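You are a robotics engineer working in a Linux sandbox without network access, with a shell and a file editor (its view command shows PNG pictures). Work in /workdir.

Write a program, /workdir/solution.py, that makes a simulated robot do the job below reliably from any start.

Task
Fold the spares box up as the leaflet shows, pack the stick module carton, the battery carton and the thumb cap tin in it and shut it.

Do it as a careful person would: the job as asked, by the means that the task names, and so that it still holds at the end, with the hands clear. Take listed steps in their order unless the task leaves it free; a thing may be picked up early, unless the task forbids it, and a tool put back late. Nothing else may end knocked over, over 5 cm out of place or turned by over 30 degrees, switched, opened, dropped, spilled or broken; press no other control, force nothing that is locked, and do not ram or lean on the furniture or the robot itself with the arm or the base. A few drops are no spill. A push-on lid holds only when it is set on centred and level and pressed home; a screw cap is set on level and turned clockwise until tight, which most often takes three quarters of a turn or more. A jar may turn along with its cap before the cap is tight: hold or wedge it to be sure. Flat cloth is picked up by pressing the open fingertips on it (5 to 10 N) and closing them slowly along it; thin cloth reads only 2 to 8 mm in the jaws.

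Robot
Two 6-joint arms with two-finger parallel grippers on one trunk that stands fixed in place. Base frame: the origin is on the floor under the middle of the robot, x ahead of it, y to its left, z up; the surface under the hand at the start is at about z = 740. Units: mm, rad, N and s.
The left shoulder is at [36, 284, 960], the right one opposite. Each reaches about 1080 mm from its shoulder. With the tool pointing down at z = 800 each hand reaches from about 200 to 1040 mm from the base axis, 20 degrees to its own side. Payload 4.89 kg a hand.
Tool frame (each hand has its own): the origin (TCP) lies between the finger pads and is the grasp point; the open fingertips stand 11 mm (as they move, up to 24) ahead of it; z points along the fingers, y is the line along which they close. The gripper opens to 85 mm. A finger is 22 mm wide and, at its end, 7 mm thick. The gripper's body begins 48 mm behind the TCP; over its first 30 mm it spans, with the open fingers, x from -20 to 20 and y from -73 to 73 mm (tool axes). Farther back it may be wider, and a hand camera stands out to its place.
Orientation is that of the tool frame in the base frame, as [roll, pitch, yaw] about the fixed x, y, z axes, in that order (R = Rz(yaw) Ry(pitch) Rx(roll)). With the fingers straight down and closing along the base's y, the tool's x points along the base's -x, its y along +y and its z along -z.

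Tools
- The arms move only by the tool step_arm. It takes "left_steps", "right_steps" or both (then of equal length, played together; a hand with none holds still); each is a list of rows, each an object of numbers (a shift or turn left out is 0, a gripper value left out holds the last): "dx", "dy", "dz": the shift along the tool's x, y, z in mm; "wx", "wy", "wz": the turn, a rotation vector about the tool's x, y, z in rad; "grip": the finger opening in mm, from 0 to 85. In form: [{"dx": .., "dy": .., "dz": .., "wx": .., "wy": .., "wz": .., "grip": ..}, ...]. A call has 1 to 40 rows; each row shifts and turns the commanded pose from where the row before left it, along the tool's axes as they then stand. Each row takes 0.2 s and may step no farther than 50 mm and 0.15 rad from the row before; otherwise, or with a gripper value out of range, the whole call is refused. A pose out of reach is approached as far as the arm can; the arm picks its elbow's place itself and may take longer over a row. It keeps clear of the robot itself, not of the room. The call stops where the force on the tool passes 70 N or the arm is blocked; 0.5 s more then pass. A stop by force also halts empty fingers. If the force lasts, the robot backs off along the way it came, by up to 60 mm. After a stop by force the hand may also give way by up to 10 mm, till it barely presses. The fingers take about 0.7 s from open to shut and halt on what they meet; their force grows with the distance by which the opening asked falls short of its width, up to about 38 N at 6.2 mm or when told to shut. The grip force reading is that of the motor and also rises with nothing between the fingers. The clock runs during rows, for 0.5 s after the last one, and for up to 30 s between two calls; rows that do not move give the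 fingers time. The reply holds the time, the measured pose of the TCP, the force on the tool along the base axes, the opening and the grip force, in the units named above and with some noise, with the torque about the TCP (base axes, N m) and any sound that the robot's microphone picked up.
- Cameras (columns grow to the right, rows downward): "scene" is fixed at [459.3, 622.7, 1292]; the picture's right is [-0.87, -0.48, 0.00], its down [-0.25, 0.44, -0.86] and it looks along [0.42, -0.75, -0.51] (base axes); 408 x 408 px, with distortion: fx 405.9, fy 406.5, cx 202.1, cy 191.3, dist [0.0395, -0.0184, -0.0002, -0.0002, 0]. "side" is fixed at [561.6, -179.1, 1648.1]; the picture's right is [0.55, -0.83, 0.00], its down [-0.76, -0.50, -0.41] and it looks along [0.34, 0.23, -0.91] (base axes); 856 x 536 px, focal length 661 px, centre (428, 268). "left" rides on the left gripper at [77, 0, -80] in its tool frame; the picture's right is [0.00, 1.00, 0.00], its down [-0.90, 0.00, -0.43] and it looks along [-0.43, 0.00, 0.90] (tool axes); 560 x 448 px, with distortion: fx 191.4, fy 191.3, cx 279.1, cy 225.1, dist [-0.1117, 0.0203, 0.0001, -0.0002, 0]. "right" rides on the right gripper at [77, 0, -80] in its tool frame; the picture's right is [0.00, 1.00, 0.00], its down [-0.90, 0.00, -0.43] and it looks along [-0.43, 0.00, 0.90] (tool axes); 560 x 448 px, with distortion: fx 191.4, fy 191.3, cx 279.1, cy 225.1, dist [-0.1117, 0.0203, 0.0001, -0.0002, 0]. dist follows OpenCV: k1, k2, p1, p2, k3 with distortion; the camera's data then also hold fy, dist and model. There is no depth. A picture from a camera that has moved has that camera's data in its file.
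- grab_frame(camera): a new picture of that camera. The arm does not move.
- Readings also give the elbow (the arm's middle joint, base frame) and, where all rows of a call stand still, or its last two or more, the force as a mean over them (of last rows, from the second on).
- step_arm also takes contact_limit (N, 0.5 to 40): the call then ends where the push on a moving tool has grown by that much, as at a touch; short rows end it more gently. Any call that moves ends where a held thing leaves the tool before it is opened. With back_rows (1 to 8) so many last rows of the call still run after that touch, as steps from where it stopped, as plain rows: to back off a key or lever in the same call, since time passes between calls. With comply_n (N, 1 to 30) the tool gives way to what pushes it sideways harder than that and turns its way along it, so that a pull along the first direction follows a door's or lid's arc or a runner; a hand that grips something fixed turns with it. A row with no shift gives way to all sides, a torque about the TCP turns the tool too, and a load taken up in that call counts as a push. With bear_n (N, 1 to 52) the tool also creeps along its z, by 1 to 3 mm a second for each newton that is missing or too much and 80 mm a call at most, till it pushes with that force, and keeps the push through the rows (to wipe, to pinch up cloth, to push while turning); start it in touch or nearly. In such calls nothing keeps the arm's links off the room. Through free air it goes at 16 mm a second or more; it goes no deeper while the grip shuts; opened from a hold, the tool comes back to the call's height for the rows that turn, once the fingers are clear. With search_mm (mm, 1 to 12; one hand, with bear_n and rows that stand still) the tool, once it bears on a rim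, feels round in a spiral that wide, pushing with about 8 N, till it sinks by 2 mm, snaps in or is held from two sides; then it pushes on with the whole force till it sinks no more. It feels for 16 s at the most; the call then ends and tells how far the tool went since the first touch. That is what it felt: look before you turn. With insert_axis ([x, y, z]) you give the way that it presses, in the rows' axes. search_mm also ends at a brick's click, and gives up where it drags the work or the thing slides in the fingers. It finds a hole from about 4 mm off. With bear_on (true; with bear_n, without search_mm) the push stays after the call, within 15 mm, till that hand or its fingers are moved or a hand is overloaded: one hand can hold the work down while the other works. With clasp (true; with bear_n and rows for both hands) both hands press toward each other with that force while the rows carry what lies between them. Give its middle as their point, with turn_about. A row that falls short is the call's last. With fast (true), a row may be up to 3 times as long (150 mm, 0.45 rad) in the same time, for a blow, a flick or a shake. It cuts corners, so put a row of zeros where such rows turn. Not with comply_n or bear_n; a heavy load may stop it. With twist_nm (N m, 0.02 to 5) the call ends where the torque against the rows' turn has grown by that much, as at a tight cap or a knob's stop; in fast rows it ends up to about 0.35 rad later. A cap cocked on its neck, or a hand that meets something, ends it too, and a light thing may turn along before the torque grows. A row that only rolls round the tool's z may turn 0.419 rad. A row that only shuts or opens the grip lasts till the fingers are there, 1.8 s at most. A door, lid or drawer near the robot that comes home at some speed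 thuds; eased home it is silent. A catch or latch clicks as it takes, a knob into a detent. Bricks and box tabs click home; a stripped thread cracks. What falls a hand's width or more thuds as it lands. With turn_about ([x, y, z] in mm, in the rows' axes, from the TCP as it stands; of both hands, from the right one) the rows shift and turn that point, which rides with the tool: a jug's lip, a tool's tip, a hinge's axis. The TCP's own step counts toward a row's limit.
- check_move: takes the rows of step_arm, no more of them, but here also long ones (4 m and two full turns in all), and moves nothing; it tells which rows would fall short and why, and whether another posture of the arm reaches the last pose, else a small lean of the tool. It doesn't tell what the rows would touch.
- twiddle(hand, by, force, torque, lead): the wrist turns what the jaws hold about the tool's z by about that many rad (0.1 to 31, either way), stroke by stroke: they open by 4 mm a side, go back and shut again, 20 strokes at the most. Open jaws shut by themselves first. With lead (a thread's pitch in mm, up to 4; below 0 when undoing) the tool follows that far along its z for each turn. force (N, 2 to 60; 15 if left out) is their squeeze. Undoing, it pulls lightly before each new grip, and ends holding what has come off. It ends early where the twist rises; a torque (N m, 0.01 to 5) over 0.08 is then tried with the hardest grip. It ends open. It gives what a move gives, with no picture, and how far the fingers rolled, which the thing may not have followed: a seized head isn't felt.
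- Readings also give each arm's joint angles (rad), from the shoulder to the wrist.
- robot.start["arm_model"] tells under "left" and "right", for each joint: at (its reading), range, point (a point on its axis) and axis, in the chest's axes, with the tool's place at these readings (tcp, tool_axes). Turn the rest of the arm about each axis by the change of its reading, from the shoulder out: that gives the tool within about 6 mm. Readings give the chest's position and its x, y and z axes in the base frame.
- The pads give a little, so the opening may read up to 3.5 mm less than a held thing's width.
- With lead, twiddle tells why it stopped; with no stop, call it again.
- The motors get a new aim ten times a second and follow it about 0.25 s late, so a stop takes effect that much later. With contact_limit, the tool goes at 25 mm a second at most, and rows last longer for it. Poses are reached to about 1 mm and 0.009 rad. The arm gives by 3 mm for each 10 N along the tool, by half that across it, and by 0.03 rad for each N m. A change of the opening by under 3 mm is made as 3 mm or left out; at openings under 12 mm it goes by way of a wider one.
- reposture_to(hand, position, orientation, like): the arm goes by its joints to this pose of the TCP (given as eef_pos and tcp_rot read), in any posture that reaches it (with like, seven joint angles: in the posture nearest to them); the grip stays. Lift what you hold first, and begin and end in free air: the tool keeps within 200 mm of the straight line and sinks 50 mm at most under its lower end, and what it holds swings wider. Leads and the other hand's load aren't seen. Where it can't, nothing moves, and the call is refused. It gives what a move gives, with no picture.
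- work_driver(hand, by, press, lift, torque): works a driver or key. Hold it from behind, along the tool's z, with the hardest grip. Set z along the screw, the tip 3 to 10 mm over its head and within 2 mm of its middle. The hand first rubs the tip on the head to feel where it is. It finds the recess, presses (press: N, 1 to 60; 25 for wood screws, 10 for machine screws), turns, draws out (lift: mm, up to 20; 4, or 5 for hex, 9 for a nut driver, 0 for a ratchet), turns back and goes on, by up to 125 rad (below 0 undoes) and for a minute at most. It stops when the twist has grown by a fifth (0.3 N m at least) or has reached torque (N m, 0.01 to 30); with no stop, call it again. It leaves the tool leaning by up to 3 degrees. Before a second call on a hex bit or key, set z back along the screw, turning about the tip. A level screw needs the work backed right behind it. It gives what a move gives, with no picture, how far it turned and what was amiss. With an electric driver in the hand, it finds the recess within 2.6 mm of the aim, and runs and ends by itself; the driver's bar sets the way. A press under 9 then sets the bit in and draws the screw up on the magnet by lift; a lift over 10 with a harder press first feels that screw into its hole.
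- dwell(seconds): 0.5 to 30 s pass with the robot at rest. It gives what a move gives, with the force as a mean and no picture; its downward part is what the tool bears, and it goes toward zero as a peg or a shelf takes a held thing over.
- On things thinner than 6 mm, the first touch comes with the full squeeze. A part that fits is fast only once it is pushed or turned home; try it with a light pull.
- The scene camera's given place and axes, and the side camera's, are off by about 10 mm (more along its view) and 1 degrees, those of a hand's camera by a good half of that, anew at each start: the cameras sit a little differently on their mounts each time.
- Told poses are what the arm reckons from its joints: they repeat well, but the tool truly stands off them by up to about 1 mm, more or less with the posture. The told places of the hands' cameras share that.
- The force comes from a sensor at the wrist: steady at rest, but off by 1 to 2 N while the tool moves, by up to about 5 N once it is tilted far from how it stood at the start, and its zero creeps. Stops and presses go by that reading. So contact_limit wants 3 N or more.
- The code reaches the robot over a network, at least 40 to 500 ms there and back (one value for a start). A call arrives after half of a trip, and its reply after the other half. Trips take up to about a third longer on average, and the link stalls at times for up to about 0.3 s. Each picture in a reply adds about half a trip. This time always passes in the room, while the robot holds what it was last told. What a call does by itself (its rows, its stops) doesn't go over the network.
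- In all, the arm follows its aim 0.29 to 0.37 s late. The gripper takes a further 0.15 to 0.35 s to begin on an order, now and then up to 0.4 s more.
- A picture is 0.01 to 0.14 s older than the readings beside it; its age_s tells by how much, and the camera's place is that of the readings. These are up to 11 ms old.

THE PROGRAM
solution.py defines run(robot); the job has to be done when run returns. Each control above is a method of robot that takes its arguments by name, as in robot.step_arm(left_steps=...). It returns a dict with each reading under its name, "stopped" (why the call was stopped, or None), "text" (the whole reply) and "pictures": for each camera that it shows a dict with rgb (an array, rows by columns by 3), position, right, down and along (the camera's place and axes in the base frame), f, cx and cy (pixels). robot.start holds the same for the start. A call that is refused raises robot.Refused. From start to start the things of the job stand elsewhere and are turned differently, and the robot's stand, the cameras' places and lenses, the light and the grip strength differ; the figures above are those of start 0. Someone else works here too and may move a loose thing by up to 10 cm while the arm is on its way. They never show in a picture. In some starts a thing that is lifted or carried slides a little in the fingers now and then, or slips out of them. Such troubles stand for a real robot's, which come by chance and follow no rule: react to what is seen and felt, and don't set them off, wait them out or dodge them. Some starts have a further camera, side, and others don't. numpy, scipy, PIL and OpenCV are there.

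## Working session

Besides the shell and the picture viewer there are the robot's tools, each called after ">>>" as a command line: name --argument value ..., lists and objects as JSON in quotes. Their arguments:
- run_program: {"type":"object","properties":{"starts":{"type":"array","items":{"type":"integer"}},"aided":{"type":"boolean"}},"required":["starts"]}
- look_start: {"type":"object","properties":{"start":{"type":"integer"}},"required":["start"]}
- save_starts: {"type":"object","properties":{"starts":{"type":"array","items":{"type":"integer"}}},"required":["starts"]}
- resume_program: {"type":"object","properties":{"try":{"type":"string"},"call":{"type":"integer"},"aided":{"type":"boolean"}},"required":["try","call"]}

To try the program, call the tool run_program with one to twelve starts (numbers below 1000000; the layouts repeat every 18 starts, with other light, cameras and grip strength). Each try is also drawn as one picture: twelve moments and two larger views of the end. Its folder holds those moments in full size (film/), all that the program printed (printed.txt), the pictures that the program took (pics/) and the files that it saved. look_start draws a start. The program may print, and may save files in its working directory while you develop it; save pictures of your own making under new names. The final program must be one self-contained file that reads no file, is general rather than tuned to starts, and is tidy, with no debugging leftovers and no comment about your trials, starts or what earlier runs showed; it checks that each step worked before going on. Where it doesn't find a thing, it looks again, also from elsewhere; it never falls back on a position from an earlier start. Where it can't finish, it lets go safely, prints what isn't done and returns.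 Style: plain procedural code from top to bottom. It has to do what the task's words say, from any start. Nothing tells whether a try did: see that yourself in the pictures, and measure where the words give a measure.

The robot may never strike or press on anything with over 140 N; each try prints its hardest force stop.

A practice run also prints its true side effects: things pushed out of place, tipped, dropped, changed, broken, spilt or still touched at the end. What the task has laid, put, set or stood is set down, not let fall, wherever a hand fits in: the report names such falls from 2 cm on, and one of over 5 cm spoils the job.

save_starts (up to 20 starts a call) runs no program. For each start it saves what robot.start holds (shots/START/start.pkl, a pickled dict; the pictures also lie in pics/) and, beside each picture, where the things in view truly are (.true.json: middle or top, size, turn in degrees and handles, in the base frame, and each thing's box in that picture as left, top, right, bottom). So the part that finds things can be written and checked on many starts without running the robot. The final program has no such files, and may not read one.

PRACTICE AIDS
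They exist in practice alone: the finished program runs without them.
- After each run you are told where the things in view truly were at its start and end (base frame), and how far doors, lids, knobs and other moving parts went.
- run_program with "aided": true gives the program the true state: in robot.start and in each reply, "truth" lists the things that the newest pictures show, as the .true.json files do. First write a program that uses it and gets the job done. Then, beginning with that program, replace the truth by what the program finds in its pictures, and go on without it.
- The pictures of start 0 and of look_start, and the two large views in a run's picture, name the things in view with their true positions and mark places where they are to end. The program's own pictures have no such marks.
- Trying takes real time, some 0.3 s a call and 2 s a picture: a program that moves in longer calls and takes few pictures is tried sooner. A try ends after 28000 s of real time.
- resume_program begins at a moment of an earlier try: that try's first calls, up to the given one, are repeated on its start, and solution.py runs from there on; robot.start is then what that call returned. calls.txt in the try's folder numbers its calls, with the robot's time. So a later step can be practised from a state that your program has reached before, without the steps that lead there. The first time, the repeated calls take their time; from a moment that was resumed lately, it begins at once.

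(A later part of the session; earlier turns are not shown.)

>>> run_program --starts '[0]' --aided true

```text
start 0: the program ran to its end; ended at 16 s after 16 calls; force stops 0; side effects: none; picture: runs/002_start0/film.png
truly, at the start (base frame, mm): spares box middle [751.0, 23.0, 741.0], turned -108.0 degrees; stick module carton middle [963.0, 133.0, 750.0], turned -105.0 degrees; spares box inside top [753.0, 22.0, 743.0], turned -108.0 degrees; battery carton middle [943.0, 207.0, 749.0], turned -95.0 degrees; thumb cap tin middle [1022.0, -175.0, 750.0], turned -63.0 degrees; spares box right side middle [718.0, -81.0, 741.0], turned to 0.0 degrees (shut 90.0, open 0.0); spares box inner wall middle [624.0, 63.0, 741.0], turned to -0.0 degrees (shut 90.0, open 0.0); spares box right front ear middle [637.0, -55.0, 741.0], turned to -0.0 degrees (shut 90.0, open 0.0); spares box left front ear middle [702.0, 151.0, 741.0], turned to -0.0 degrees (shut 90.0, open 0.0); spares box wall top middle [648.0, 55.0, 741.0], turned to -0.0 degrees (shut 90.0, open 0.0); spares box right back ear middle [797.0, -105.0, 741.0], turned to 0.0 degrees (shut 90.0, open 0.0); spares box front wall middle [672.0, 48.0, 741.0], turned to -0.0 degrees (shut 90.0, open 0.0); spares box right lid wing middle [878.0, -120.0, 741.0], turned to 0.0 degrees (shut 90.0, open 0.0); spares box left side middle [784.0, 126.0, 741.0], turned to 0.0 degrees (shut 90.0, open 0.0); spares box back wall middle [830.0, -2.0, 741.0], turned to -0.0 degrees (shut 90.0, open 0.0); spares box lid middle [905.0, -26.0, 741.0], turned to -0.0 degrees (shut 90.0, open 0.0)
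truly, at the end (base frame, mm): spares box middle [751.0, 23.0, 741.0], turned -108.0 degrees; stick module carton middle [963.0, 133.0, 750.0], turned -105.0 degrees; spares box inside top [753.0, 22.0, 743.0], turned -108.0 degrees; battery carton middle [943.0, 207.0, 749.0], turned -95.0 degrees; thumb cap tin middle [1022.0, -175.0, 750.0], turned -63.0 degrees; spares box back wall middle [830.0, -2.0, 741.0], turned to -0.0 degrees (shut 90.0, open 0.0); spares box left back ear middle [862.0, 101.0, 741.0], turned to 0.0 degrees (shut 90.0, open 0.0); spares box lid middle [905.0, -26.0, 741.0], turned to -0.0 degrees (shut 90.0, open 0.0); spares box left side middle [784.0, 126.0, 741.0], turned to 0.0 degrees (shut 90.0, open 0.0); spares box right back ear middle [797.0, -105.0, 741.0], turned to 0.0 degrees (shut 90.0, open 0.0); spares box right side middle [718.0, -81.0, 741.0], turned to 0.0 degrees (shut 90.0, open 0.0); spares box left lid wing middle [937.0, 67.0, 741.0], turned to 0.0 degrees (shut 90.0, open 0.0); spares box front wall middle [672.0, 48.0, 741.0], turned to -0.0 degrees (shut 90.0, open 0.0); spares box right lid wing middle [878.0, -120.0, 741.0], turned to 0.0 degrees (shut 90.0, open 0.0); spares box wall top middle [648.0, 55.0, 741.0], turned to -0.0 degrees (shut 90.0, open 0.0); spares box left front ear middle [702.0, 151.0, 741.0], turned to -0.0 degrees (shut 90.0, open 0.0)
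truly, parts that move: spares box right side turns from 90 (shut) to 0 (open) degrees: 0 at the start, 0 to 0 on the way, 0 at the end; spares box inner wall turns from 90 (shut) to 0 (open) degrees: -0 at the start, -0 to -0 on the way, -0 at the end; spares box right front ear turns from 90 (shut) to 0 (open) degrees: -0 at the start, -0 to -0 on the way, -0 at the end; spares box left front ear turns from 90 (shut) to 0 (open) degrees: -0 at the start, -0 to -0 on the way, -0 at the end; spares box wall top turns from 90 (shut) to 0 (open) degrees: -0 at the start, -0 to -0 on the way, -0 at the end; spares box right back ear turns from 90 (shut) to 0 (open) degrees: 0 at the start, 0 to 0 on the way, 0 at the end; spares box front wall turns from 90 (shut) to 0 (open) degrees: -0 at the start, -0 to -0 on the way, -0 at the end; spares box right lid wing turns from 90 (shut) to 0 (open) degrees: 0 at the start, 0 to 0 on the way, 0 at the end
e': 'battery carton', 'centre': [943.0, 207.0, 749.0], 'size': [56.0, 36.0, 18.0], 'yaw': -95.0, 'tilt': 0, 'foot_top_z': [740.0, 758.0]}, {'name': 'thumb cap tin', 'centre': [1022.0, -175.0, 750.0], 'size': [48.0, 48.0, 20.0], 'yaw': -63.0, 'tilt': 0, 'foot_top_z': [740.0, 760.0]}, {'name': 'spares box back wall', 'centre': [830.0, -2.0, 741.0], 'moves': 'turns', 'axis': [-0.3, -0.95, 0.0], 'pivot': [810.0, 4.0, 741.0], 'now': -0.0, 'shut_open': [90.0, 0.0]}, {'name': 'spares box left back ear', 'centre': [862.0, 101.0, 741.0], 'handles': [[877.0, 87.0, 741.0]], 'moves': 'turns', 'axis': [-0.3, -0.95, 0.0], 'pivot': [839.0, 109.0, 741.0], 'now': 0.0, 'shut_open': [90.0, 0.0]}, {'name': 'spares box lid', 'centre': [905.0, -26.0, 741.0], 'moves': 'turns', 'axis': [-0.3, -0.95, 0.0], 'pivot': [851.0, -9.0, 741.0], 'now': -0.0, 'shut_open':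 [90.0, 0.0]}, {'name': 'spares box left side', 'centre': [784.0, 126.0, 741.0], 'moves': 'turns', 'axis': [0.95, -0.3, 0.0], 'pivot': [777.0, 105.0, 741.0], 'now': 0.0, 'shut_open': [90.0, 0.0]}, {'name': 'spares box right back ear', 'centre': [797.0, -105.0, 741.0], 'handles': [[816.0, -107.0, 741.0]], 'moves': 'turns', 'axis': [-0.3, -0.95, 0.0], 'pivot': [774.0, -99.0, 741.0], 'now': 0.0, 'shut_open': [90.0, 0.0]}, {'name': 'spares box right side', 'centre': [718.0, -81.0, 741.0], 'moves': 'turns', 'axis': [-0.95, 0.3, 0.0], 'pivot': [725.0, -60.0, 741.0], 'now': 0.0, 'shut_open': [90.0, 0.0]}, {'name': 'spares box left lid wing', 'centre': [937.0, 67.0, 741.0], 'handles': [[949.0, 74.0, 741.0]], 'moves': 'turns', 'axis': [0.95, -0.3, 0.0], 'pivot': [930.0, 52.0, 741.0], 'now': 0.0, 'shut_open': [90.0, 0.0]}, {'name': 'spares box front wall', 'centre': [672.0, 48.0, 741.0], 'moves': 'turns', 'axis': [0.3, 0.95, 0.0], 'pivot': [692.0, 41.0, 741.0], 'now': -0.0, 'shut_open': [90.0, 0.0]}, {'name': 'spares box right lid wing', 'centre': [878.0, -120.0, 741.0], 'handles': [[884.0, -134.0, 741.0]], 'moves': 'turns', 'axis': [-0.95, 0.3, 0.0], 'pivot': [880.0, -104.0, 741.0], 'now': 0.0, 'shut_open': [90.0, 0.0]}, {'name': 'spares box wall top', 'centre': [648.0, 55.0, 741.0], 'moves': 'turns', 'axis': [0.3, 0.95, 0.0], 'pivot': [651.0, 54.0, 741.0], 'now': -0.0, 'shut_open': [90.0, 0.0]}, {'name': 'spares box left front ear', 'centre': [702.0, 151.0, 741.0], 'handles': [[680.0, 149.0, 741.0]], 'moves': 'turns', 'axis': [0.3, 0.95, 0.0], 'pivot': [728.0, 144.0, 741.0], 'now': -0.0, 'shut_open': [90.0, 0.0]}], 'pictures': {}}
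```

```bash
cd /workdir; ls runs/002_start0 runs/002_start0/*/; cut -c1-700 runs/002_start0/printed.txt; cat runs/002_start0/calls.txt | cut -c1-200
```

```text
runs/002_start0:
calls.txt
film
film.png
pics
printed.txt
shots.pkl
solution.py

runs/002_start0/film/:
00_0s.png
01_0s.png
02_5s.png
03_5s.png
04_6s.png
05_6s.png
06_12s.png
07_12s.png
08_15s.png
09_15s.png
10_16s.png
11_16s.png

runs/002_start0/pics/:
000_left.json
000_left.png
000_right.json
000_right.png
000_scene.json
000_scene.png
000_side.json
000_side.png
003_left.json
003_left.png
005_side.json
005_side.png
006_scene.json
006_scene.png
008_left.json
008_left.png
010_left.json
010_left.png
013_left.json
013_left.png
015_left.json
015_left.png
016_side.json
016_side.png
017_scene.json
017_scene.png
['Refused', 'start']
right [ 650. -400. 1030.] [650.2, -400.4, 1030.3] None 1.9 [] 0.7637355327606201
t: 1.9
left_eef_pos: [524.2, 200.2, 1014.1]
left_tcp_rot: [3.138, 0.002, 3.138]
left_ft_force: [-0.2, 0.0, 0.0]
left_wrist_torque: [0.0, -0.04, 0.01]
left_width: 85.3
left_finger_force: 0.1
left_joint angles: [0.18, 0.059, 0.0, 1.845, 1.904, 1.574, 0.176]
left_elbow: [84.0, 409.0, 1383.9]
right_eef_pos: [650.2, -400.4, 1030.3]
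right_tcp_rot: [3.14, 0.0, 3.14]
right_ft_force: [-0.3, 0.0, -0.8]
right_wrist_torque: [0.03, -0.03, 0.01]
right_width: 85.3
right_finger_force: 0.2
right_joint angles: [-0.195, 0.229, 0.0, 1.602, 1.831, 1.569, -0.195]
right_elbow: [156.1, -432.0, 1374.1]
right joints allow a turn about the tool's z of: [3.142, -2.793]
chest position: [0.1, -0.1, 960.1]
chest axes: [[1.0, -0.0001, 0.0], [0.0001, 1.0, 0.0001], [0.0, -0.0001, 1.0]]
['stopped', 'text', 't', 'left_eef_pos', 'left_tcp_rot', 'left_ft_force', 'left_wrist_torque', 'left_width', 'left_finger_force', 'left_joint angles', 'left_elbow', 'right_eef_pos', 'right_tcp_rot', 'right_ft_force', 'right_wrist_torque', 'right_width', 'right_finger_force', 'right_joint angles', 'right_elbow', "right joints allow a turn about the tool's z of", 'chest position', 'chest axes', 'truth', 'pictures']
left [780.  30. 900.] [769.5, 37.1, 903.3] None 4.9 [] 1.1449413299560547
shot left ['stopped', 'text', 'taken', 'truth', 'pictures'] 0.6031687259674072
shot side ['stopped', 'text', 'taken', 'truth', 'pictures'] 0.6950116157531738
shot scene ['stopped', 'text', 'taken', 'truth', 'pictures'] 0.39664483070373535
left [680.  40. 820.] [679.6, 41.4, 820.8] None 8.3 [] 0.6504366397857666
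shot left ['stopped', 'text', 'taken', 'truth', 'pictures'] 0.5053102970123291
left [880. -10. 820.] [774.1, 17.0, 820.0] None 10.4 [] 0.6594431400299072
shot left ['stopped', 'text', 'taken', 'truth', 'pictures'] 0.5165960788726807
left [950.  30. 980.] [792.7, 19.6, 838.9] None 11.9 [] 0.48780131340026855
shot left ['stopped', 'text', 'taken', 'truth', 'pictures'] 0.6480388641357422
left [950.  30. 980.] [808.7, 21.4, 854.4] None 14.1 [] 0.6972949504852295
shot left ['stopped', 'text', 'taken', 'truth', 'pictures'] 0.676666259765625
shot side ['stopped', 'text', 'taken', 'truth', 'pictures'] 0.6748635768890381
shot scene ['stopped', 'text', 'taken', 'truth', 'pictures'] 0.4410526752471924
t: 14.1
left_eef_pos: [808.7, 21.4, 854.4]
left_tcp_rot: [-3.133, -0.288, 3.142]
left_ft_force: [0.4, -0.1, -1.0]
left_wrist_torque: [0.02, 0.09, 0.0]
left_width: 0.0
left_finger_force: 28.9
left_joint angles: [0.304, 1.353, 0.0, 0.059, 1.14, 1.477, 0.291]
left_elbow: [453.8, 289.1, 1052.1]
left hand out of reach, approached as far as the arm can: row 1 (row 1: joint 3 at its end (1 is at the shoulder); short by 14.0 mm and 0.017 rad)
right_eef_pos: [650.3, -399.9, 1030.3]
right_tcp_rot: [3.142, -0.002, 3.14]
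right_ft_force: [-0.5, -0.1, -0.1]
right_wrist_torque: [0.05, -0.08, 0.02]
right_width: 85.3
right_finger_force: 0.1
right_joint angles: [-0.194, 0.23, 0.0, 1.602, 1.831, 1.571, -0.194]
right_elbow: [156.1, -432.0, 1374.1]
left joints allow a turn about the tool's z of: [3.316, -2.618]
chest position: [0.1, 0.0, 960.1]
chest axes: [[1.0, 0.0, 0.0], [0.0, 1.0, 0.0], [0.0, 0.0, 1.0]]
{'stopped': None, 'text': 'left hand would fall short: row 1 (row 1: joint 3 at its end (1 is at the shoulder); short by 98.0 mm and 0.0 rad; no clear posture reaches the last pose from here)', 'left hand would fall short': 'row 1 (row 1: joint 3 at its end (1 is at the shoulder); short by 98.0 mm and 0.0 rad; no clear posture reaches the last pose from here)', 'truth': [{'name': 'spares box', 'centre': [751.0, 23.0, 741.0], 'size': [173.0, 123.0, 3.0], 'yaw': -108.0, 'tilt': 0, 'foot_top_z': [740.0, 743.0]}, {'name': 'stick module carton', 'centre': [963.0, 133.0, 750.0], 'size': [50.0, 42.0, 20.0], 'yaw': -105.0, 'tilt': 0, 'foot_top_z': [740.0, 760.0]}, {'name': 'spares box inside', 'top'
1 1.9 s step_arm
2 4.9 s step_arm
3 5.3 s grab_frame
4 5.9 s grab_frame
5 6.3 s grab_frame
6 8.3 s step_arm
7 8.6 s grab_frame
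8 10.4 s step_arm
9 10.7 s grab_frame
10 11.9 s step_arm
11 12.3 s grab_frame
12 14.1 s step_arm
13 14.4 s grab_frame
14 14.9 s grab_frame
15 15.4 s grab_frame
16 15.9 s check_move
```

```bash
cd /workdir; cat > mont.py <<'EOF'
import sys
from PIL import Image
# usage: mont.py out cols scale files...
out,cols,sc=sys.argv[1],int(sys.argv[2]),float(sys.argv[3]); fs=sys.argv[4:]
ims=[Image.open(f).convert('RGB') for f in fs]
ims=[i.resize((int(i.width*sc),int(i.height*sc)),Image.LANCZOS) for i in ims]
w=max(i.width for i in ims);h=max(i.height for i in ims)
W=Image.new('RGB',(w*cols,h*((len(ims)+cols-1)//cols)))
for k,i in enumerate(ims): W.paste(i,((k%cols)*w,(k//cols)*h))
W.save(out)
EOF
P=runs/002_start0/pics; python3 mont.py v/m.png 2 1.4 $P/003_left.png $P/008_left.png $P/010_left.png $P/015_left.png $P/016_side.png $P/017_scene.png; python3 mont.py v/m.png 2 1.4 $P/003_left.png $P/008_left.png $P/010_left.png $P/015_left.png;  python3 mont.py v/m2.png 2 1.2 $P/016_side.png $P/017_scene.png; python3 -c "
from PIL import Image
for f in ['film/11_16s.png','film.png']: print(Image.open('runs/002_start0/'+f).size)"
```

```text
(640, 400)
(1280, 1000)
```

View /workdir/v/m.png

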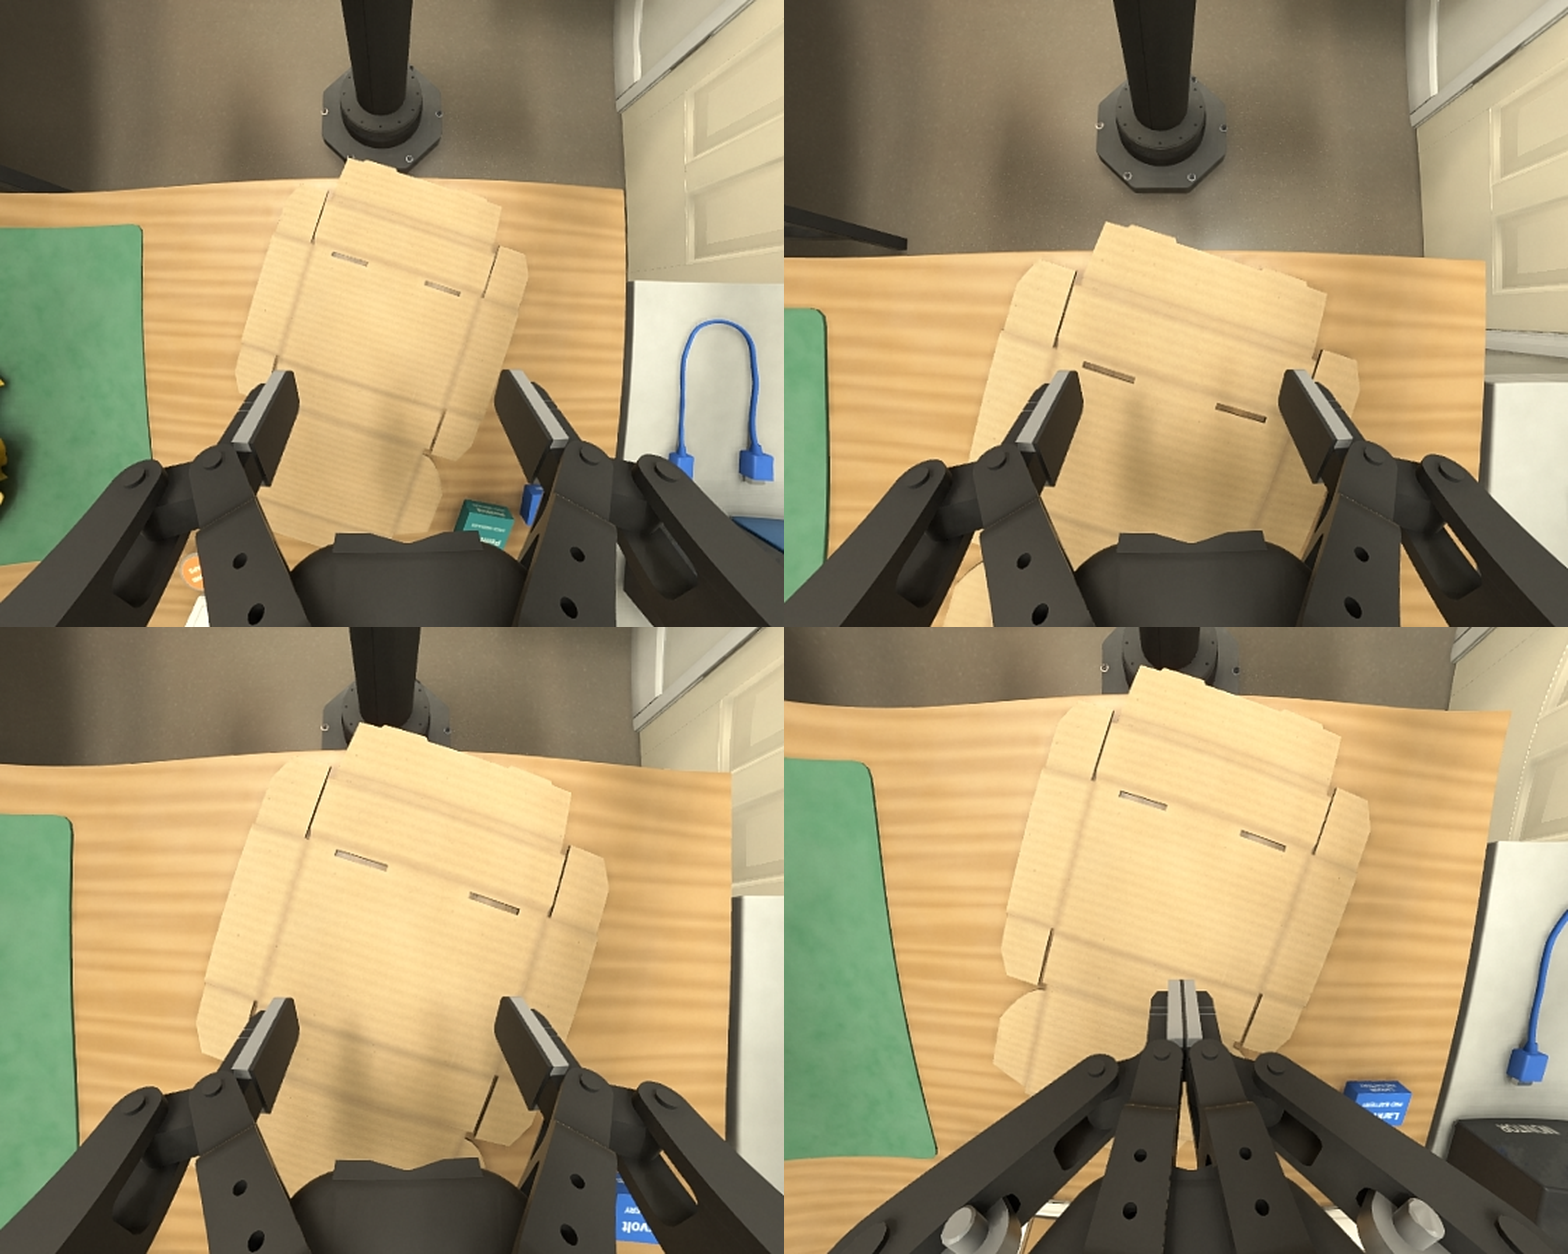

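View /workdir/runs/002_start0/film.png

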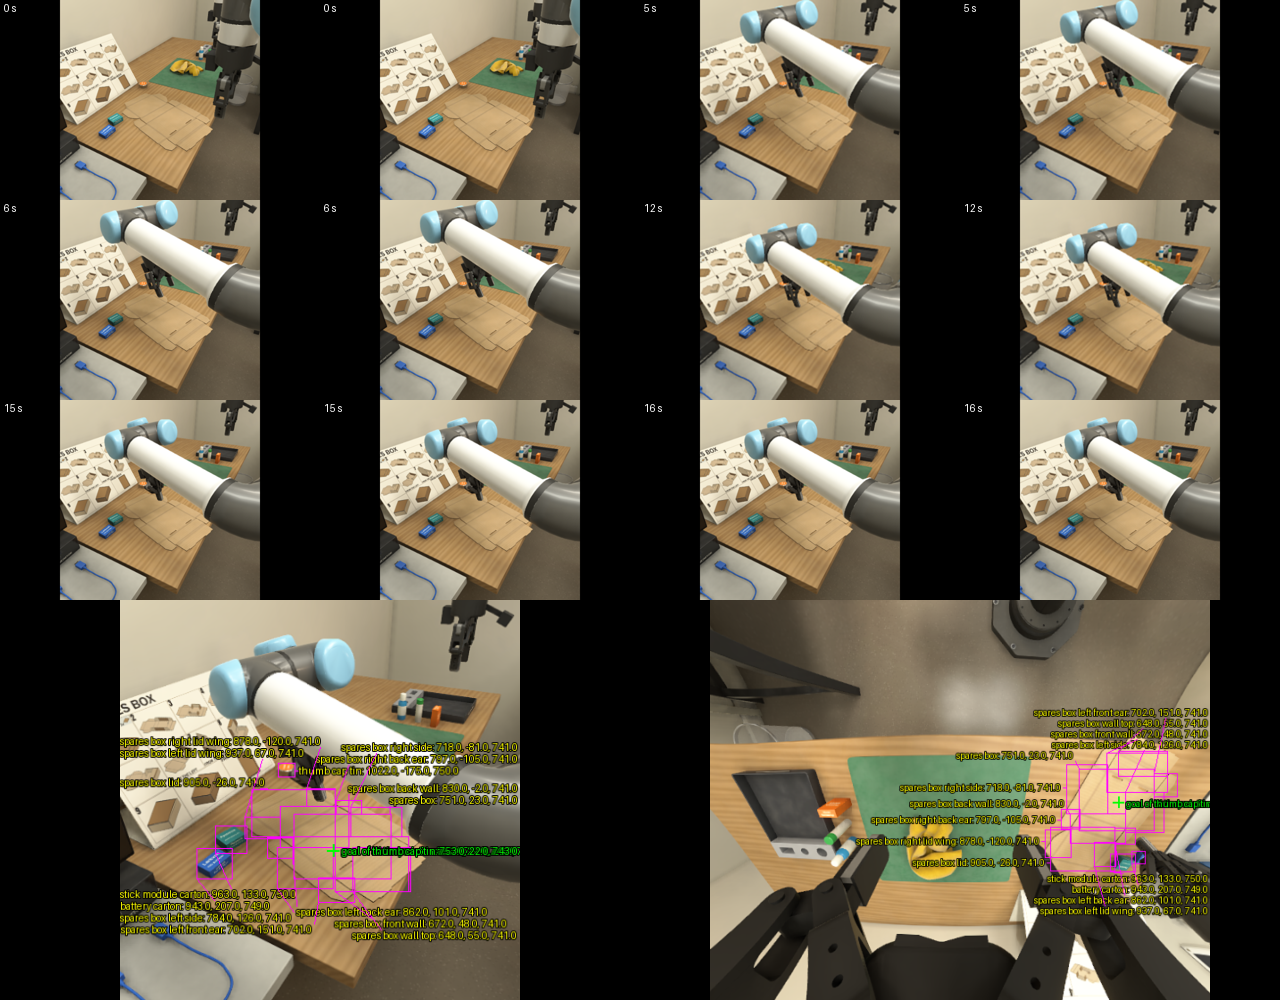

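```bash
cd /workdir; cat > dev.py <<'EOF'
import numpy as np, cv2, pickle, json
from PIL import Image
def proj(pic,P):
    P=np.asarray(P,float); d=P-np.array(pic['position'])
    x=d@np.array(pic['right']); y=d@np.array(pic['down']); z=d@np.array(pic['along'])
    z=np.where(z>1,z,np.nan)
    x=x/z;y=y/z
    k=pic.get('dist',[0,0,0,0,0]); r2=x*x+y*y
    s=1+k[0]*r2+k[1]*r2*r2+k[4]*r2**3
    xd=x*s+2*k[2]*x*y+k[3]*(r2+2*x*x); yd=y*s+k[2]*(r2+2*y*y)+2*k[3]*x*y
    return np.stack([pic['f']*xd+pic['cx'],pic.get('fy',pic['f'])*yd+pic['cy']],-1)
def load(path):
    d=json.load(open(path[:-4]+'.json')); d['rgb']=np.array(Image.open(path).convert('RGB')); return d
def rect(pic,c,yaw,z,u0,u1,v0,v1,s):
    # u up in image, v to the left
    U,V=np.meshgrid(np.arange(u1,u0,-1/s),np.arange(v1,v0,-1/s),indexing='ij')
    a=np.radians(yaw); P=np.stack([c[0]+U*np.cos(a)-V*np.sin(a),c[1]+U*np.sin(a)+V*np.cos(a),np.full_like(U,z)],-1)
    m=np.nan_to_num(proj(pic,P),nan=-1).astype(np.float32)
    return cv2.remap(pic['rgb'],m[...,0],m[...,1],cv2.INTER_CUBIC)
EOF
python3 -c "
from dev import *
import glob
N={}
for k in range(18):
    T={}
    for c in ['scene','side','left','right']:
        for t in json.load(open(f'shots/{k}/pics/000_{c}.true.json'))['things']: T[t['name']]=t
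    b=T['spares box']; c=np.array(b['centre']); 
    ax=np.array(T['spares box back wall']['centre'])-np.array(T['spares box inner wall']['centre']) if 'spares box inner wall' in T and 'spares box back wall' in T else None
    a=np.radians(b['yaw']+90) if ax is None else np.arctan2(ax[1],ax[0])
    R=np.array([[np.cos(a),np.sin(a),0],[-np.sin(a),np.cos(a),0],[0,0,1]])
    for n,t in T.items():
        if 'pivot' in t: N.setdefault(n,[]).append(np.r_[R@(t['pivot']-c),R@(t['centre']-c),R@(t.get('handles',[c])[0]-c)])
for n,v in sorted(N.items()): print(n,len(v),np.mean(v,0).round(1)[[0,1,3,4,6,7]])
"
python3 -c "
from dev import *
ims=[]
for f in ['runs/002_start0/pics/015_left.png','runs/002_start0/pics/016_side.png','shots/0/pics/000_side.png']:
    p=load(f); ims.append(rect(p,(751,23),-17.6,742.5,-170,280,-150,150,2.2))
Image.fromarray(np.hstack([ims[0],ims[2]])).save('v/m.png')
"
```

```text
spares box back wall 9 [61.8  0.1 83.5 -0.   0.   0. ]
spares box front wall 18 [-61.7  -0.1 -83.3   0.    0.    0. ]
spares box inner wall 18 [-1.115e+02 -1.000e-01 -1.326e+02 -0.000e+00 -1.458e+02 -1.000e-01]
spares box left back ear 4 [ 57.7 108.7  82.1 108.  100.4  99.4]
spares box left front ear 15 [ -58.2  108.7  -85.4  107.9 -106.1   99.1]
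spares box left lid wing 1 [161.   81.7 163.9  97.7 173.6 109. ]
spares box left side 13 [ 0.000e+00  8.630e+01 -1.000e-01  1.084e+02  0.000e+00  0.000e+00]
spares box lid 3 [105.   -0.2 161.6  -0.3   0.    0. ]
spares box right back ear 15 [  58.4 -108.8   82.6 -107.9  100.9 -103.8]
spares box right front ear 18 [ -58.1 -108.7  -85.2 -107.9 -106.1 -103.8]
spares box right lid wing 6 [ 161.8  -81.8  164.2  -97.6  173.9 -109. ]
spares box right side 17 [   0.   -86.4    0.2 -108.1    0.     0. ]
spares box wall top 18 [-104.6   -0.2 -108.2   -0.2    0.     0. ]
```

View /workdir/v/m.png

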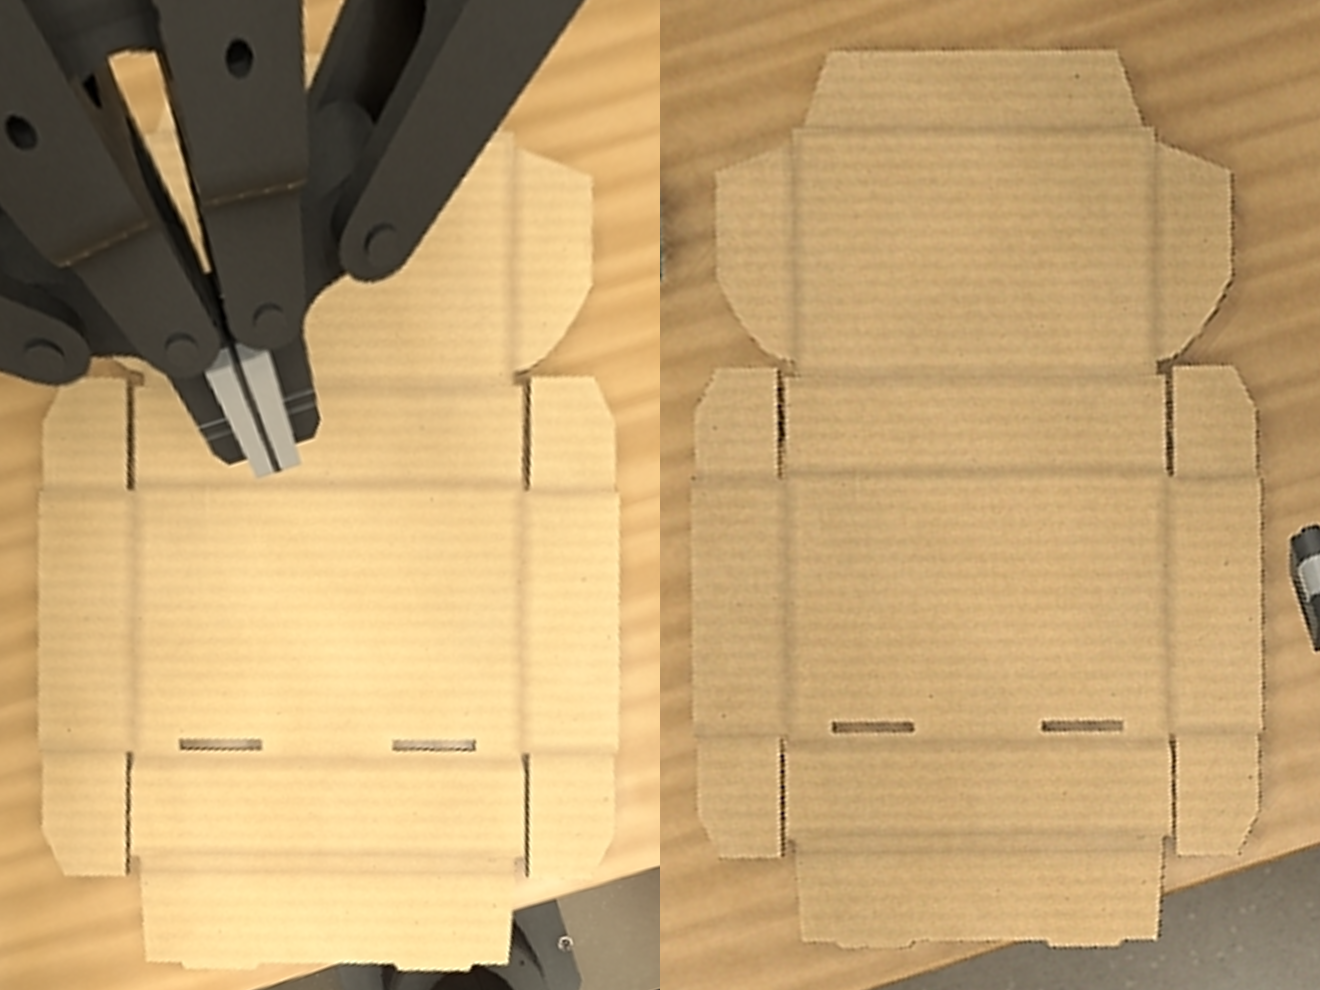

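```bash
cd /workdir
cat > kin.py <<'EOF'
import numpy as np, pickle
from scipy.spatial.transform import Rotation as Rot
S=pickle.load(open('/workdir/shots/0/start.pkl','rb')); AM=S['arm_model']; CH=np.array([0,0,960.])
J=[0,1,3,4,5,6]
def fk(h,q,full=False):
    m=AM[h]; R=np.eye(3); t=np.zeros(3); pts=[];axs=[]
    for j in J:
        a=np.array(m['axis'][j]);a=a/np.linalg.norm(a); p=np.array(m['point'][j])
        pts.append(R@p+t+CH); axs.append(R@a)
        Rj=Rot.from_rotvec(a*(q[j]-m['at'][j])).as_matrix()
        t=R@(p-Rj@p)+t; R=R@Rj
    P=R@np.array(m['tcp'])+t+CH; T=R@np.array(m['tool_axes']).T
    return (P,T,np.array(pts),np.array(axs)) if full else (P,T)
def ik(h,p,R,q0=None,it=60):
    m=AM[h]; q=np.array(m['at'] if q0 is None else q0,float); rg=np.array(m['range'])
    for i in range(it):
        P,T,pts,axs=fk(h,q,True)
        e=np.r_[(p-P)/300,Rot.from_matrix(R@T.T).as_rotvec()]
        if np.linalg.norm(e)<1e-4: break
        Jm=np.vstack([np.cross(axs,P-pts).T/300,axs.T])
        dq=np.linalg.solve(Jm.T@Jm+1e-4*np.eye(6),Jm.T@e); dq*=min(1,0.3/np.abs(dq).max())
        q[J]+=dq; q=np.clip(q,rg[:,0],rg[:,1])
    return q,np.linalg.norm(e)*300
if __name__=='__main__':
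    D=np.diag([-1.,1,-1])
    for h,s in (('left',1),('right',-1)):
      for lean in (0,15,30,45):
        for y in (-100,0,100,200):
            R=Rot.from_euler('y',-lean,degrees=True).as_matrix()@D
            x=700
            while ik(h,np.array([x,s*y,765.]),R)[1]<0.5: x+=10
            print(h,lean,y,x-10,end=' | ')
        print()
      break
EOF
python3 kin.py; MUJOCO_GL=osmesa python3 -c "
import mujoco
m=mujoco.MjModel.from_xml_string('<mujoco><worldbody><geom size=\"1\"/></worldbody></mujoco>');r=mujoco.Renderer(m);print('ok')" 2>&1 | tail -1;MUJOCO_GL=egl python3 -c "
import mujoco
m=mujoco.MjModel.from_xml_string('<mujoco><worldbody><geom size=\"1\"/></worldbody></mujoco>');r=mujoco.Renderer(m);print('ok')" 2>&1 | tail -1
cat > base.py <<'EOF'
import numpy as np, pickle, time
from scipy.spatial.transform import Rotation as Rot
HANDS=('left','right')
DOWN=np.diag([-1.,1,-1])
def rot(ax,deg): return Rot.from_euler(ax,deg,degrees=True).as_matrix()
class G: pass
g=G()
def begin(robot):
    g.robot=robot; g.r=robot.start; g.cmd={h:meas(h) for h in HANDS}; g.T={}; g.n=0; note(g.r)
def note(r):
    for t in r.get('truth',[]): g.T[t['name'].replace('spares box ','')]=t
    g.seen=[t['name'].replace('spares box ','') for t in r.get('truth',[])]
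def meas(h): return np.array(g.r[h+'_eef_pos'],float), Rot.from_euler('xyz', g.r[h+'_tcp_rot']).as_matrix()
def frame():
    b=g.T['spares box']; g.c=np.array([b['centre'][0],b['centre'][1],740.]); g.yaw=b['yaw']+90
    g.B=rot('z',g.yaw)
def W(p): return g.c+g.B@np.array(p,float)
def Binv(p): return g.B.T@(np.array(p)-g.c)
SH={'left side':'Ls','right side':'Rs','left front ear':'Lfe','right front ear':'Rfe','left back ear':'Lbe','right back ear':'Rbe','front wall':'fw','wall top':'wt','inner wall':'iw','back wall':'bw','lid':'lid','left lid wing':'Lw','right lid wing':'Rw'}
def state(tag=''):
    b=g.T['spares box']
    s=' '.join(f"{SH.get(n,n)}={g.T[n]['now']:.0f}" for n in sorted(g.seen) if 'now' in g.T[n] and abs(g.T[n]['now'])>0.6)
    o=f"[{g.n}] {tag} t={g.r['t']:.0f} box={b['centre']} {b['yaw']:.0f}/{b['tilt']} {s}"
    for h in HANDS:
        o+=f"\n      {h[0]} {Binv(meas(h)[0]).round(1)} F={(g.B.T@np.array(g.r[h+'_ft_force'])).round(1)} w={g.r[h+'_width']}"
    print(o)
def call(name,**kw):
    r=getattr(g.robot,name)(**kw); g.n+=1; note(r)
    if 'left_eef_pos' in r: g.r=r
    if r['stopped']: print('   stopped:',r['stopped'])
    for l in r['text'].split('\n'):
        if not l.startswith(('t:','left_','right_','chest','left joints allow','right joints allow')) and name!='grab_frame': print('   >',l[:300])
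    return r
def shot(*cams):
    return [call('grab_frame',camera=c)['pictures'][c] for c in cams]
def move(left=None,right=None,speed=150,turn=0.6,sync=False,**kw):
    """each: list of (p,R,grip) in the base frame"""
    plans={h:w for h,w in (('left',left),('right',right)) if w}
    cur={h:g.cmd[h] for h in plans}; rows={h:[] for h in plans}
    for i in range(max(len(w) for w in plans.values())):
        tg={h:w[min(i,len(w)-1)] for h,w in plans.items()}
        n=max(int(np.ceil(max(np.linalg.norm(tg[h][0]-cur[h][0])/(speed*.2),Rot.from_matrix(cur[h][1].T@tg[h][1]).magnitude()/(turn*.2),1e-6))) for h in plans)
        for h in plans:
            p0,R=cur[h]; p1,R1,grip=tg[h]; rv=Rot.from_matrix(R.T@R1).as_rotvec()/n
            for k in range(n):
                d=R.T@(p1-p0)/n
                row=dict(zip(('dx','dy','dz','wx','wy','wz'),map(float,np.r_[d,rv])))
                if grip is not None: row['grip']=float(grip)
                rows[h].append(row); R=R@Rot.from_rotvec(rv).as_matrix()
            cur[h]=(np.array(p1,float),R1)
    N=len(next(iter(rows.values())))
    for a in range(0,N,40):
        r=call('step_arm',**{h+'_steps':rows[h][a:a+40] for h in plans},**kw)
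        if r['stopped']: break
    for h in plans: g.cmd[h]=meas(h) if (r['stopped'] or sync) else cur[h]
    return r
def still(h,n,grip=None,**kw):
    return move(**{h:[(g.cmd[h][0],g.cmd[h][1],grip)]*n},**kw)
def tip(p,R,grip=None,off=(0,0,24)):
    """pose with the tool point off at box-frame place p, R in box axes"""
    R=g.B@R
    return (W(p)-R@np.array(off,float),R,grip)
EOF
cat > e1.py <<'EOF'
def run(robot):
    begin(robot); frame(); g.yaw=-17.6; g.B=rot('z',g.yaw)
    RR=rot('x',20)@DOWN
    RL=rot('z',-90)@DOWN
    print(RL, RR)
    move(left=[tip((0,150,150),RL,0),tip((0,150,10),RL,0)],right=[tip((0,-40,150),RR,0),tip((0,-40,12),RR,0)])
    shot('side'); state('above')
    still('right',8,bear_n=15,bear_on=True,sync=True); state('held')
    move(left=[tip((0,150,-6),RL)],speed=10,contact_limit=3); state('touch')
    z=Binv(meas('left')[0])[2]-24
    still('left',3); state('still')
    move(left=[tip((0,150,z+1.5),RL)]); state('up')
    move(left=[tip((0,130,z+1.5),RL)],speed=8,contact_limit=4); state('edge')
    v=Binv(meas('left')[0])[1]
    for dz,dv in ((3,.5),(6,1),(10,2),(15,4),(18,15)):
        move(left=[tip((0,v-dv,z+1.5+dz),RL)],speed=20); state('lift')
    shot('side','scene','left','right')
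    for vv in (115,105,98,90,80,70):
        move(left=[tip((0,vv,20),RL)],speed=40); still('left',3); state(f'push {vv}')
        move(left=[tip((0,150,20),RL)],speed=80); state('back')
    call('dwell',seconds=10); state('later')
    shot('side','scene','left','right')
EOF
cat base.py e1.py > solution.py
```

```text
left 0 -100 820 | left 0 0 880 | left 0 100 920 | left 0 200 950 | 
left 15 -100 880 | left 15 0 940 | left 15 100 980 | left 15 200 1010 | 
left 30 -100 930 | left 30 0 990 | left 30 100 1030 | left 30 200 1060 | 
left 45 -100 960 | left 45 0 1020 | left 45 100 1060 | left 45 200 1090 | 
AttributeError: 'NoneType' object has no attribute 'glGetError'
AttributeError: 'NoneType' object has no attribute 'eglQueryString'
```

>>> run_program --starts '[0]' --aided true

```text
start 0: the program ran to its end; ended at 72 s after 39 calls; force stops 0; side effects: spares box is still touched; picture: runs/003_start0/film.png
truly, at the start (base frame, mm): spares box middle [751.0, 23.0, 741.0], turned -108.0 degrees; stick module carton middle [963.0, 133.0, 750.0], turned -105.0 degrees; spares box inside top [753.0, 22.0, 743.0], turned -108.0 degrees; battery carton middle [943.0, 207.0, 749.0], turned -95.0 degrees; thumb cap tin middle [1022.0, -175.0, 750.0], turned -63.0 degrees; spares box right side middle [718.0, -81.0, 741.0], turned to 0.0 degrees (shut 90.0, open 0.0); spares box inner wall middle [624.0, 63.0, 741.0], turned to -0.0 degrees (shut 90.0, open 0.0); spares box right front ear middle [637.0, -55.0, 741.0], turned to -0.0 degrees (shut 90.0, open 0.0); spares box left front ear middle [702.0, 151.0, 741.0], turned to -0.0 degrees (shut 90.0, open 0.0); spares box wall top middle [648.0, 55.0, 741.0], turned to -0.0 degrees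 (shut 90.0, open 0.0); spares box right back ear middle [797.0, -105.0, 741.0], turned to 0.0 degrees (shut 90.0, open 0.0); spares box front wall middle [672.0, 48.0, 741.0], turned to -0.0 degrees (shut 90.0, open 0.0); spares box right lid wing middle [878.0, -120.0, 741.0], turned to 0.0 degrees (shut 90.0, open 0.0); spares box left side middle [784.0, 126.0, 741.0], turned to 0.0 degrees (shut 90.0, open 0.0); spares box back wall middle [830.0, -2.0, 741.0], turned to -0.0 degrees (shut 90.0, open 0.0); spares box lid middle [905.0, -26.0, 741.0], turned to -0.0 degrees (shut 90.0, open 0.0)
truly, at the end (base frame, mm): spares box middle [753.0, 25.0, 741.0], turned -108.0 degrees; stick module carton middle [963.0, 133.0, 750.0], turned -105.0 degrees; spares box inside top [755.0, 24.0, 743.0], turned -108.0 degrees; battery carton middle [943.0, 207.0, 749.0], turned -95.0 degrees; thumb cap tin middle [1022.0, -175.0, 750.0], turned -63.0 degrees; spares box left side middle [786.0, 128.0, 742.0], turned to 1.3 degrees (shut 90.0, open 0.0); spares box right side middle [720.0, -78.0, 742.0], turned to 0.1 degrees (shut 90.0, open 0.0); spares box front wall middle [674.0, 50.0, 741.0], turned to 0.0 degrees (shut 90.0, open 0.0); spares box back wall middle [832.0, 0.0, 741.0], turned to 0.1 degrees (shut 90.0, open 0.0); spares box left front ear middle [704.0, 154.0, 742.0], turned to -0.0 degrees (shut 90.0, open 0.0); spares box left back ear middle [864.0, 103.0, 742.0], turned to 0.1 degrees (shut 90.0, open 0.0); spares box right back ear middle [799.0, -103.0, 742.0], turned to 0.1 degrees (shut 90.0, open 0.0); spares box right front ear middle [639.0, -52.0, 742.0], turned to 0.0 degrees (shut 90.0, open 0.0); spares box wall top middle [650.0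, 58.0, 742.0], turned to -0.0 degrees (shut 90.0, open 0.0); spares box inner wall middle [627.0, 65.0, 742.0], turned to -0.0 degrees (shut 90.0, open 0.0); spares box lid middle [907.0, -24.0, 742.0], turned to -0.0 degrees (shut 90.0, open 0.0)
truly, parts that move: spares box right side turns from 90 (shut) to 0 (open) degrees: 0 at the start, 0 to 0.1 on the way, 0.1 at the end; spares box inner wall turns from 90 (shut) to 0 (open) degrees: -0 at the start, -0 to -0 on the way, -0 at the end; spares box right front ear turns from 90 (shut) to 0 (open) degrees: -0 at the start, -0 to -0 on the way, 0 at the end; spares box left front ear turns from 90 (shut) to 0 (open) degrees: -0 at the start, -0 to -0 on the way, -0 at the end; spares box wall top turns from 90 (shut) to 0 (open) degrees: -0 at the start, -0 to -0 on the way, -0 at the end; spares box right back ear turns from 90 (shut) to 0 (open) degrees: 0 at the start, 0 to 0.1 on the way, 0.1 at the end; spares box front wall turns from 90 (shut) to 0 (open) degrees: -0 at the start, -0 to -0 on the way, 0 at the end; spares box right lid wing turns from 90 (shut) to 0 (open) degrees: 0 at the start, 0 to 0 on the way, 0 at the end
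   l [-1.000e-01  1.402e+02  3.490e+01] F=[-0.4  0.6  0.1] w=0.0
      r [  0.6 -42.4  25.3] F=[-1.2 -3.  15. ] w=0.0
[11] lift t=22 box=[753.0, 25.0, 741.0] -108/0 Ls=1
      l [ -0.3 138.8  40.1] F=[-0.3  0.4 -0.2] w=0.0
      r [  0.6 -42.4  25.3] F=[-1.  -3.5 14.7] w=0.0
[12] lift t=24 box=[753.0, 25.0, 741.0] -108/0 Ls=1
      l [ -0.3 127.2  43.2] F=[ 0.3  0.2 -0.2] w=0.0
      r [  0.6 -42.3  25.3] F=[-0.9 -3.3 14.9] w=0.0
[18] push 115 t=29 box=[753.0, 25.0, 741.0] -108/0 Ls=1
      l [ -0.5 114.8  44.8] F=[-0.2  0.5 -0.1] w=0.0
      r [  0.6 -42.3  25.3] F=[-0.9 -3.2 14.8] w=0.0
[19] back t=30 box=[753.0, 25.0, 741.0] -108/0 Ls=1
      l [  0.2 150.2  44.5] F=[-0.  -0.2  0.2] w=0.0
      r [  0.6 -42.3  25.3] F=[-0.9 -3.5 14.8] w=0.0
[21] push 105 t=34 box=[753.0, 25.0, 741.0] -108/0 Ls=1
      l [1.000e-01 1.055e+02 4.440e+01] F=[-0.3  0.6  0. ] w=0.0
      r [  0.7 -42.3  25.3] F=[-0.9 -2.6 14.7] w=0.0
[22] back t=36 box=[753.0, 25.0, 741.0] -108/0 Ls=1
      l [  0.2 149.6  44.5] F=[-0.2 -0.1 -0.1] w=0.0
      r [  0.7 -42.2  25.3] F=[-1.3 -4.2 15.4] w=0.0
[24] push 98 t=39 box=[753.0, 25.0, 741.0] -108/0 Ls=1
      l [-0.7 98.  44.6] F=[0.2 0.4 0.1] w=0.0
      r [  0.7 -42.2  25.3] F=[-1.3 -3.5 14.9] w=0.0
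[25] back t=41 box=[753.0, 25.0, 741.0] -108/0 Ls=1
      l [  0.  150.   43.8] F=[-0.  -0.3  0.1] w=0.0
      r [  0.7 -42.2  25.3] F=[-1.1 -4.  15.1] w=0.0
[27] push 90 t=45 box=[753.0, 25.0, 741.0] -108/0 Ls=1
      l [-0.4 90.  44.8] F=[0.2 0.1 0.3] w=0.0
      r [  0.7 -42.1  25.3] F=[-1.2 -3.4 15. ] w=0.0
[28] back t=47 box=[753.0, 25.0, 741.0] -108/0 Ls=1
      l [ -0.5 150.3  44.7] F=[ 0.  -0.1  0.2] w=0.0
      r [  0.7 -42.   25.3] F=[-1.  -3.7 15.1] w=0.0
[30] push 80 t=51 box=[753.0, 25.0, 741.0] -108/0 Ls=1
      l [ 0.  79.6 44.3] F=[ 0.   0.5 -0.4] w=0.0
      r [  0.7 -42.   25.3] F=[-0.9 -3.  15. ] w=0.0
[31] back t=53 box=[753.0, 25.0, 741.0] -108/0 Ls=1
      l [ -0.3 149.7  44.4] F=[ 0.  -0.4  0.1] w=0.0
      r [  0.7 -41.9  25.2] F=[-1.  -3.5 15.1] w=0.0
[33] push 70 t=57 box=[753.0, 25.0, 741.0] -108/0 Ls=1
      l [-0.3 69.8 44.4] F=[0.  0.3 0.2] w=0.0
      r [  0.7 -41.9  25.2] F=[-1.2 -3.  15. ] w=0.0
[34] back t=59 box=[753.0, 25.0, 741.0] -108/0 Ls=1
      l [ -0.7 150.3  44.6] F=[ 0.1 -0.3  0. ] w=0.0
      r [  0.7 -41.9  25.2] F=[-1.5 -4.3 15.2] w=0.0
[35] later t=70 box=[753.0, 25.0, 741.0] -108/0 Ls=1
      l [ -0.2 150.4  44.3] F=[ 0.1 -0.3 -0.1] w=0.0
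      r [  0.8 -41.7  25.2] F=[-1.2 -3.6 14.7] w=0.0
```

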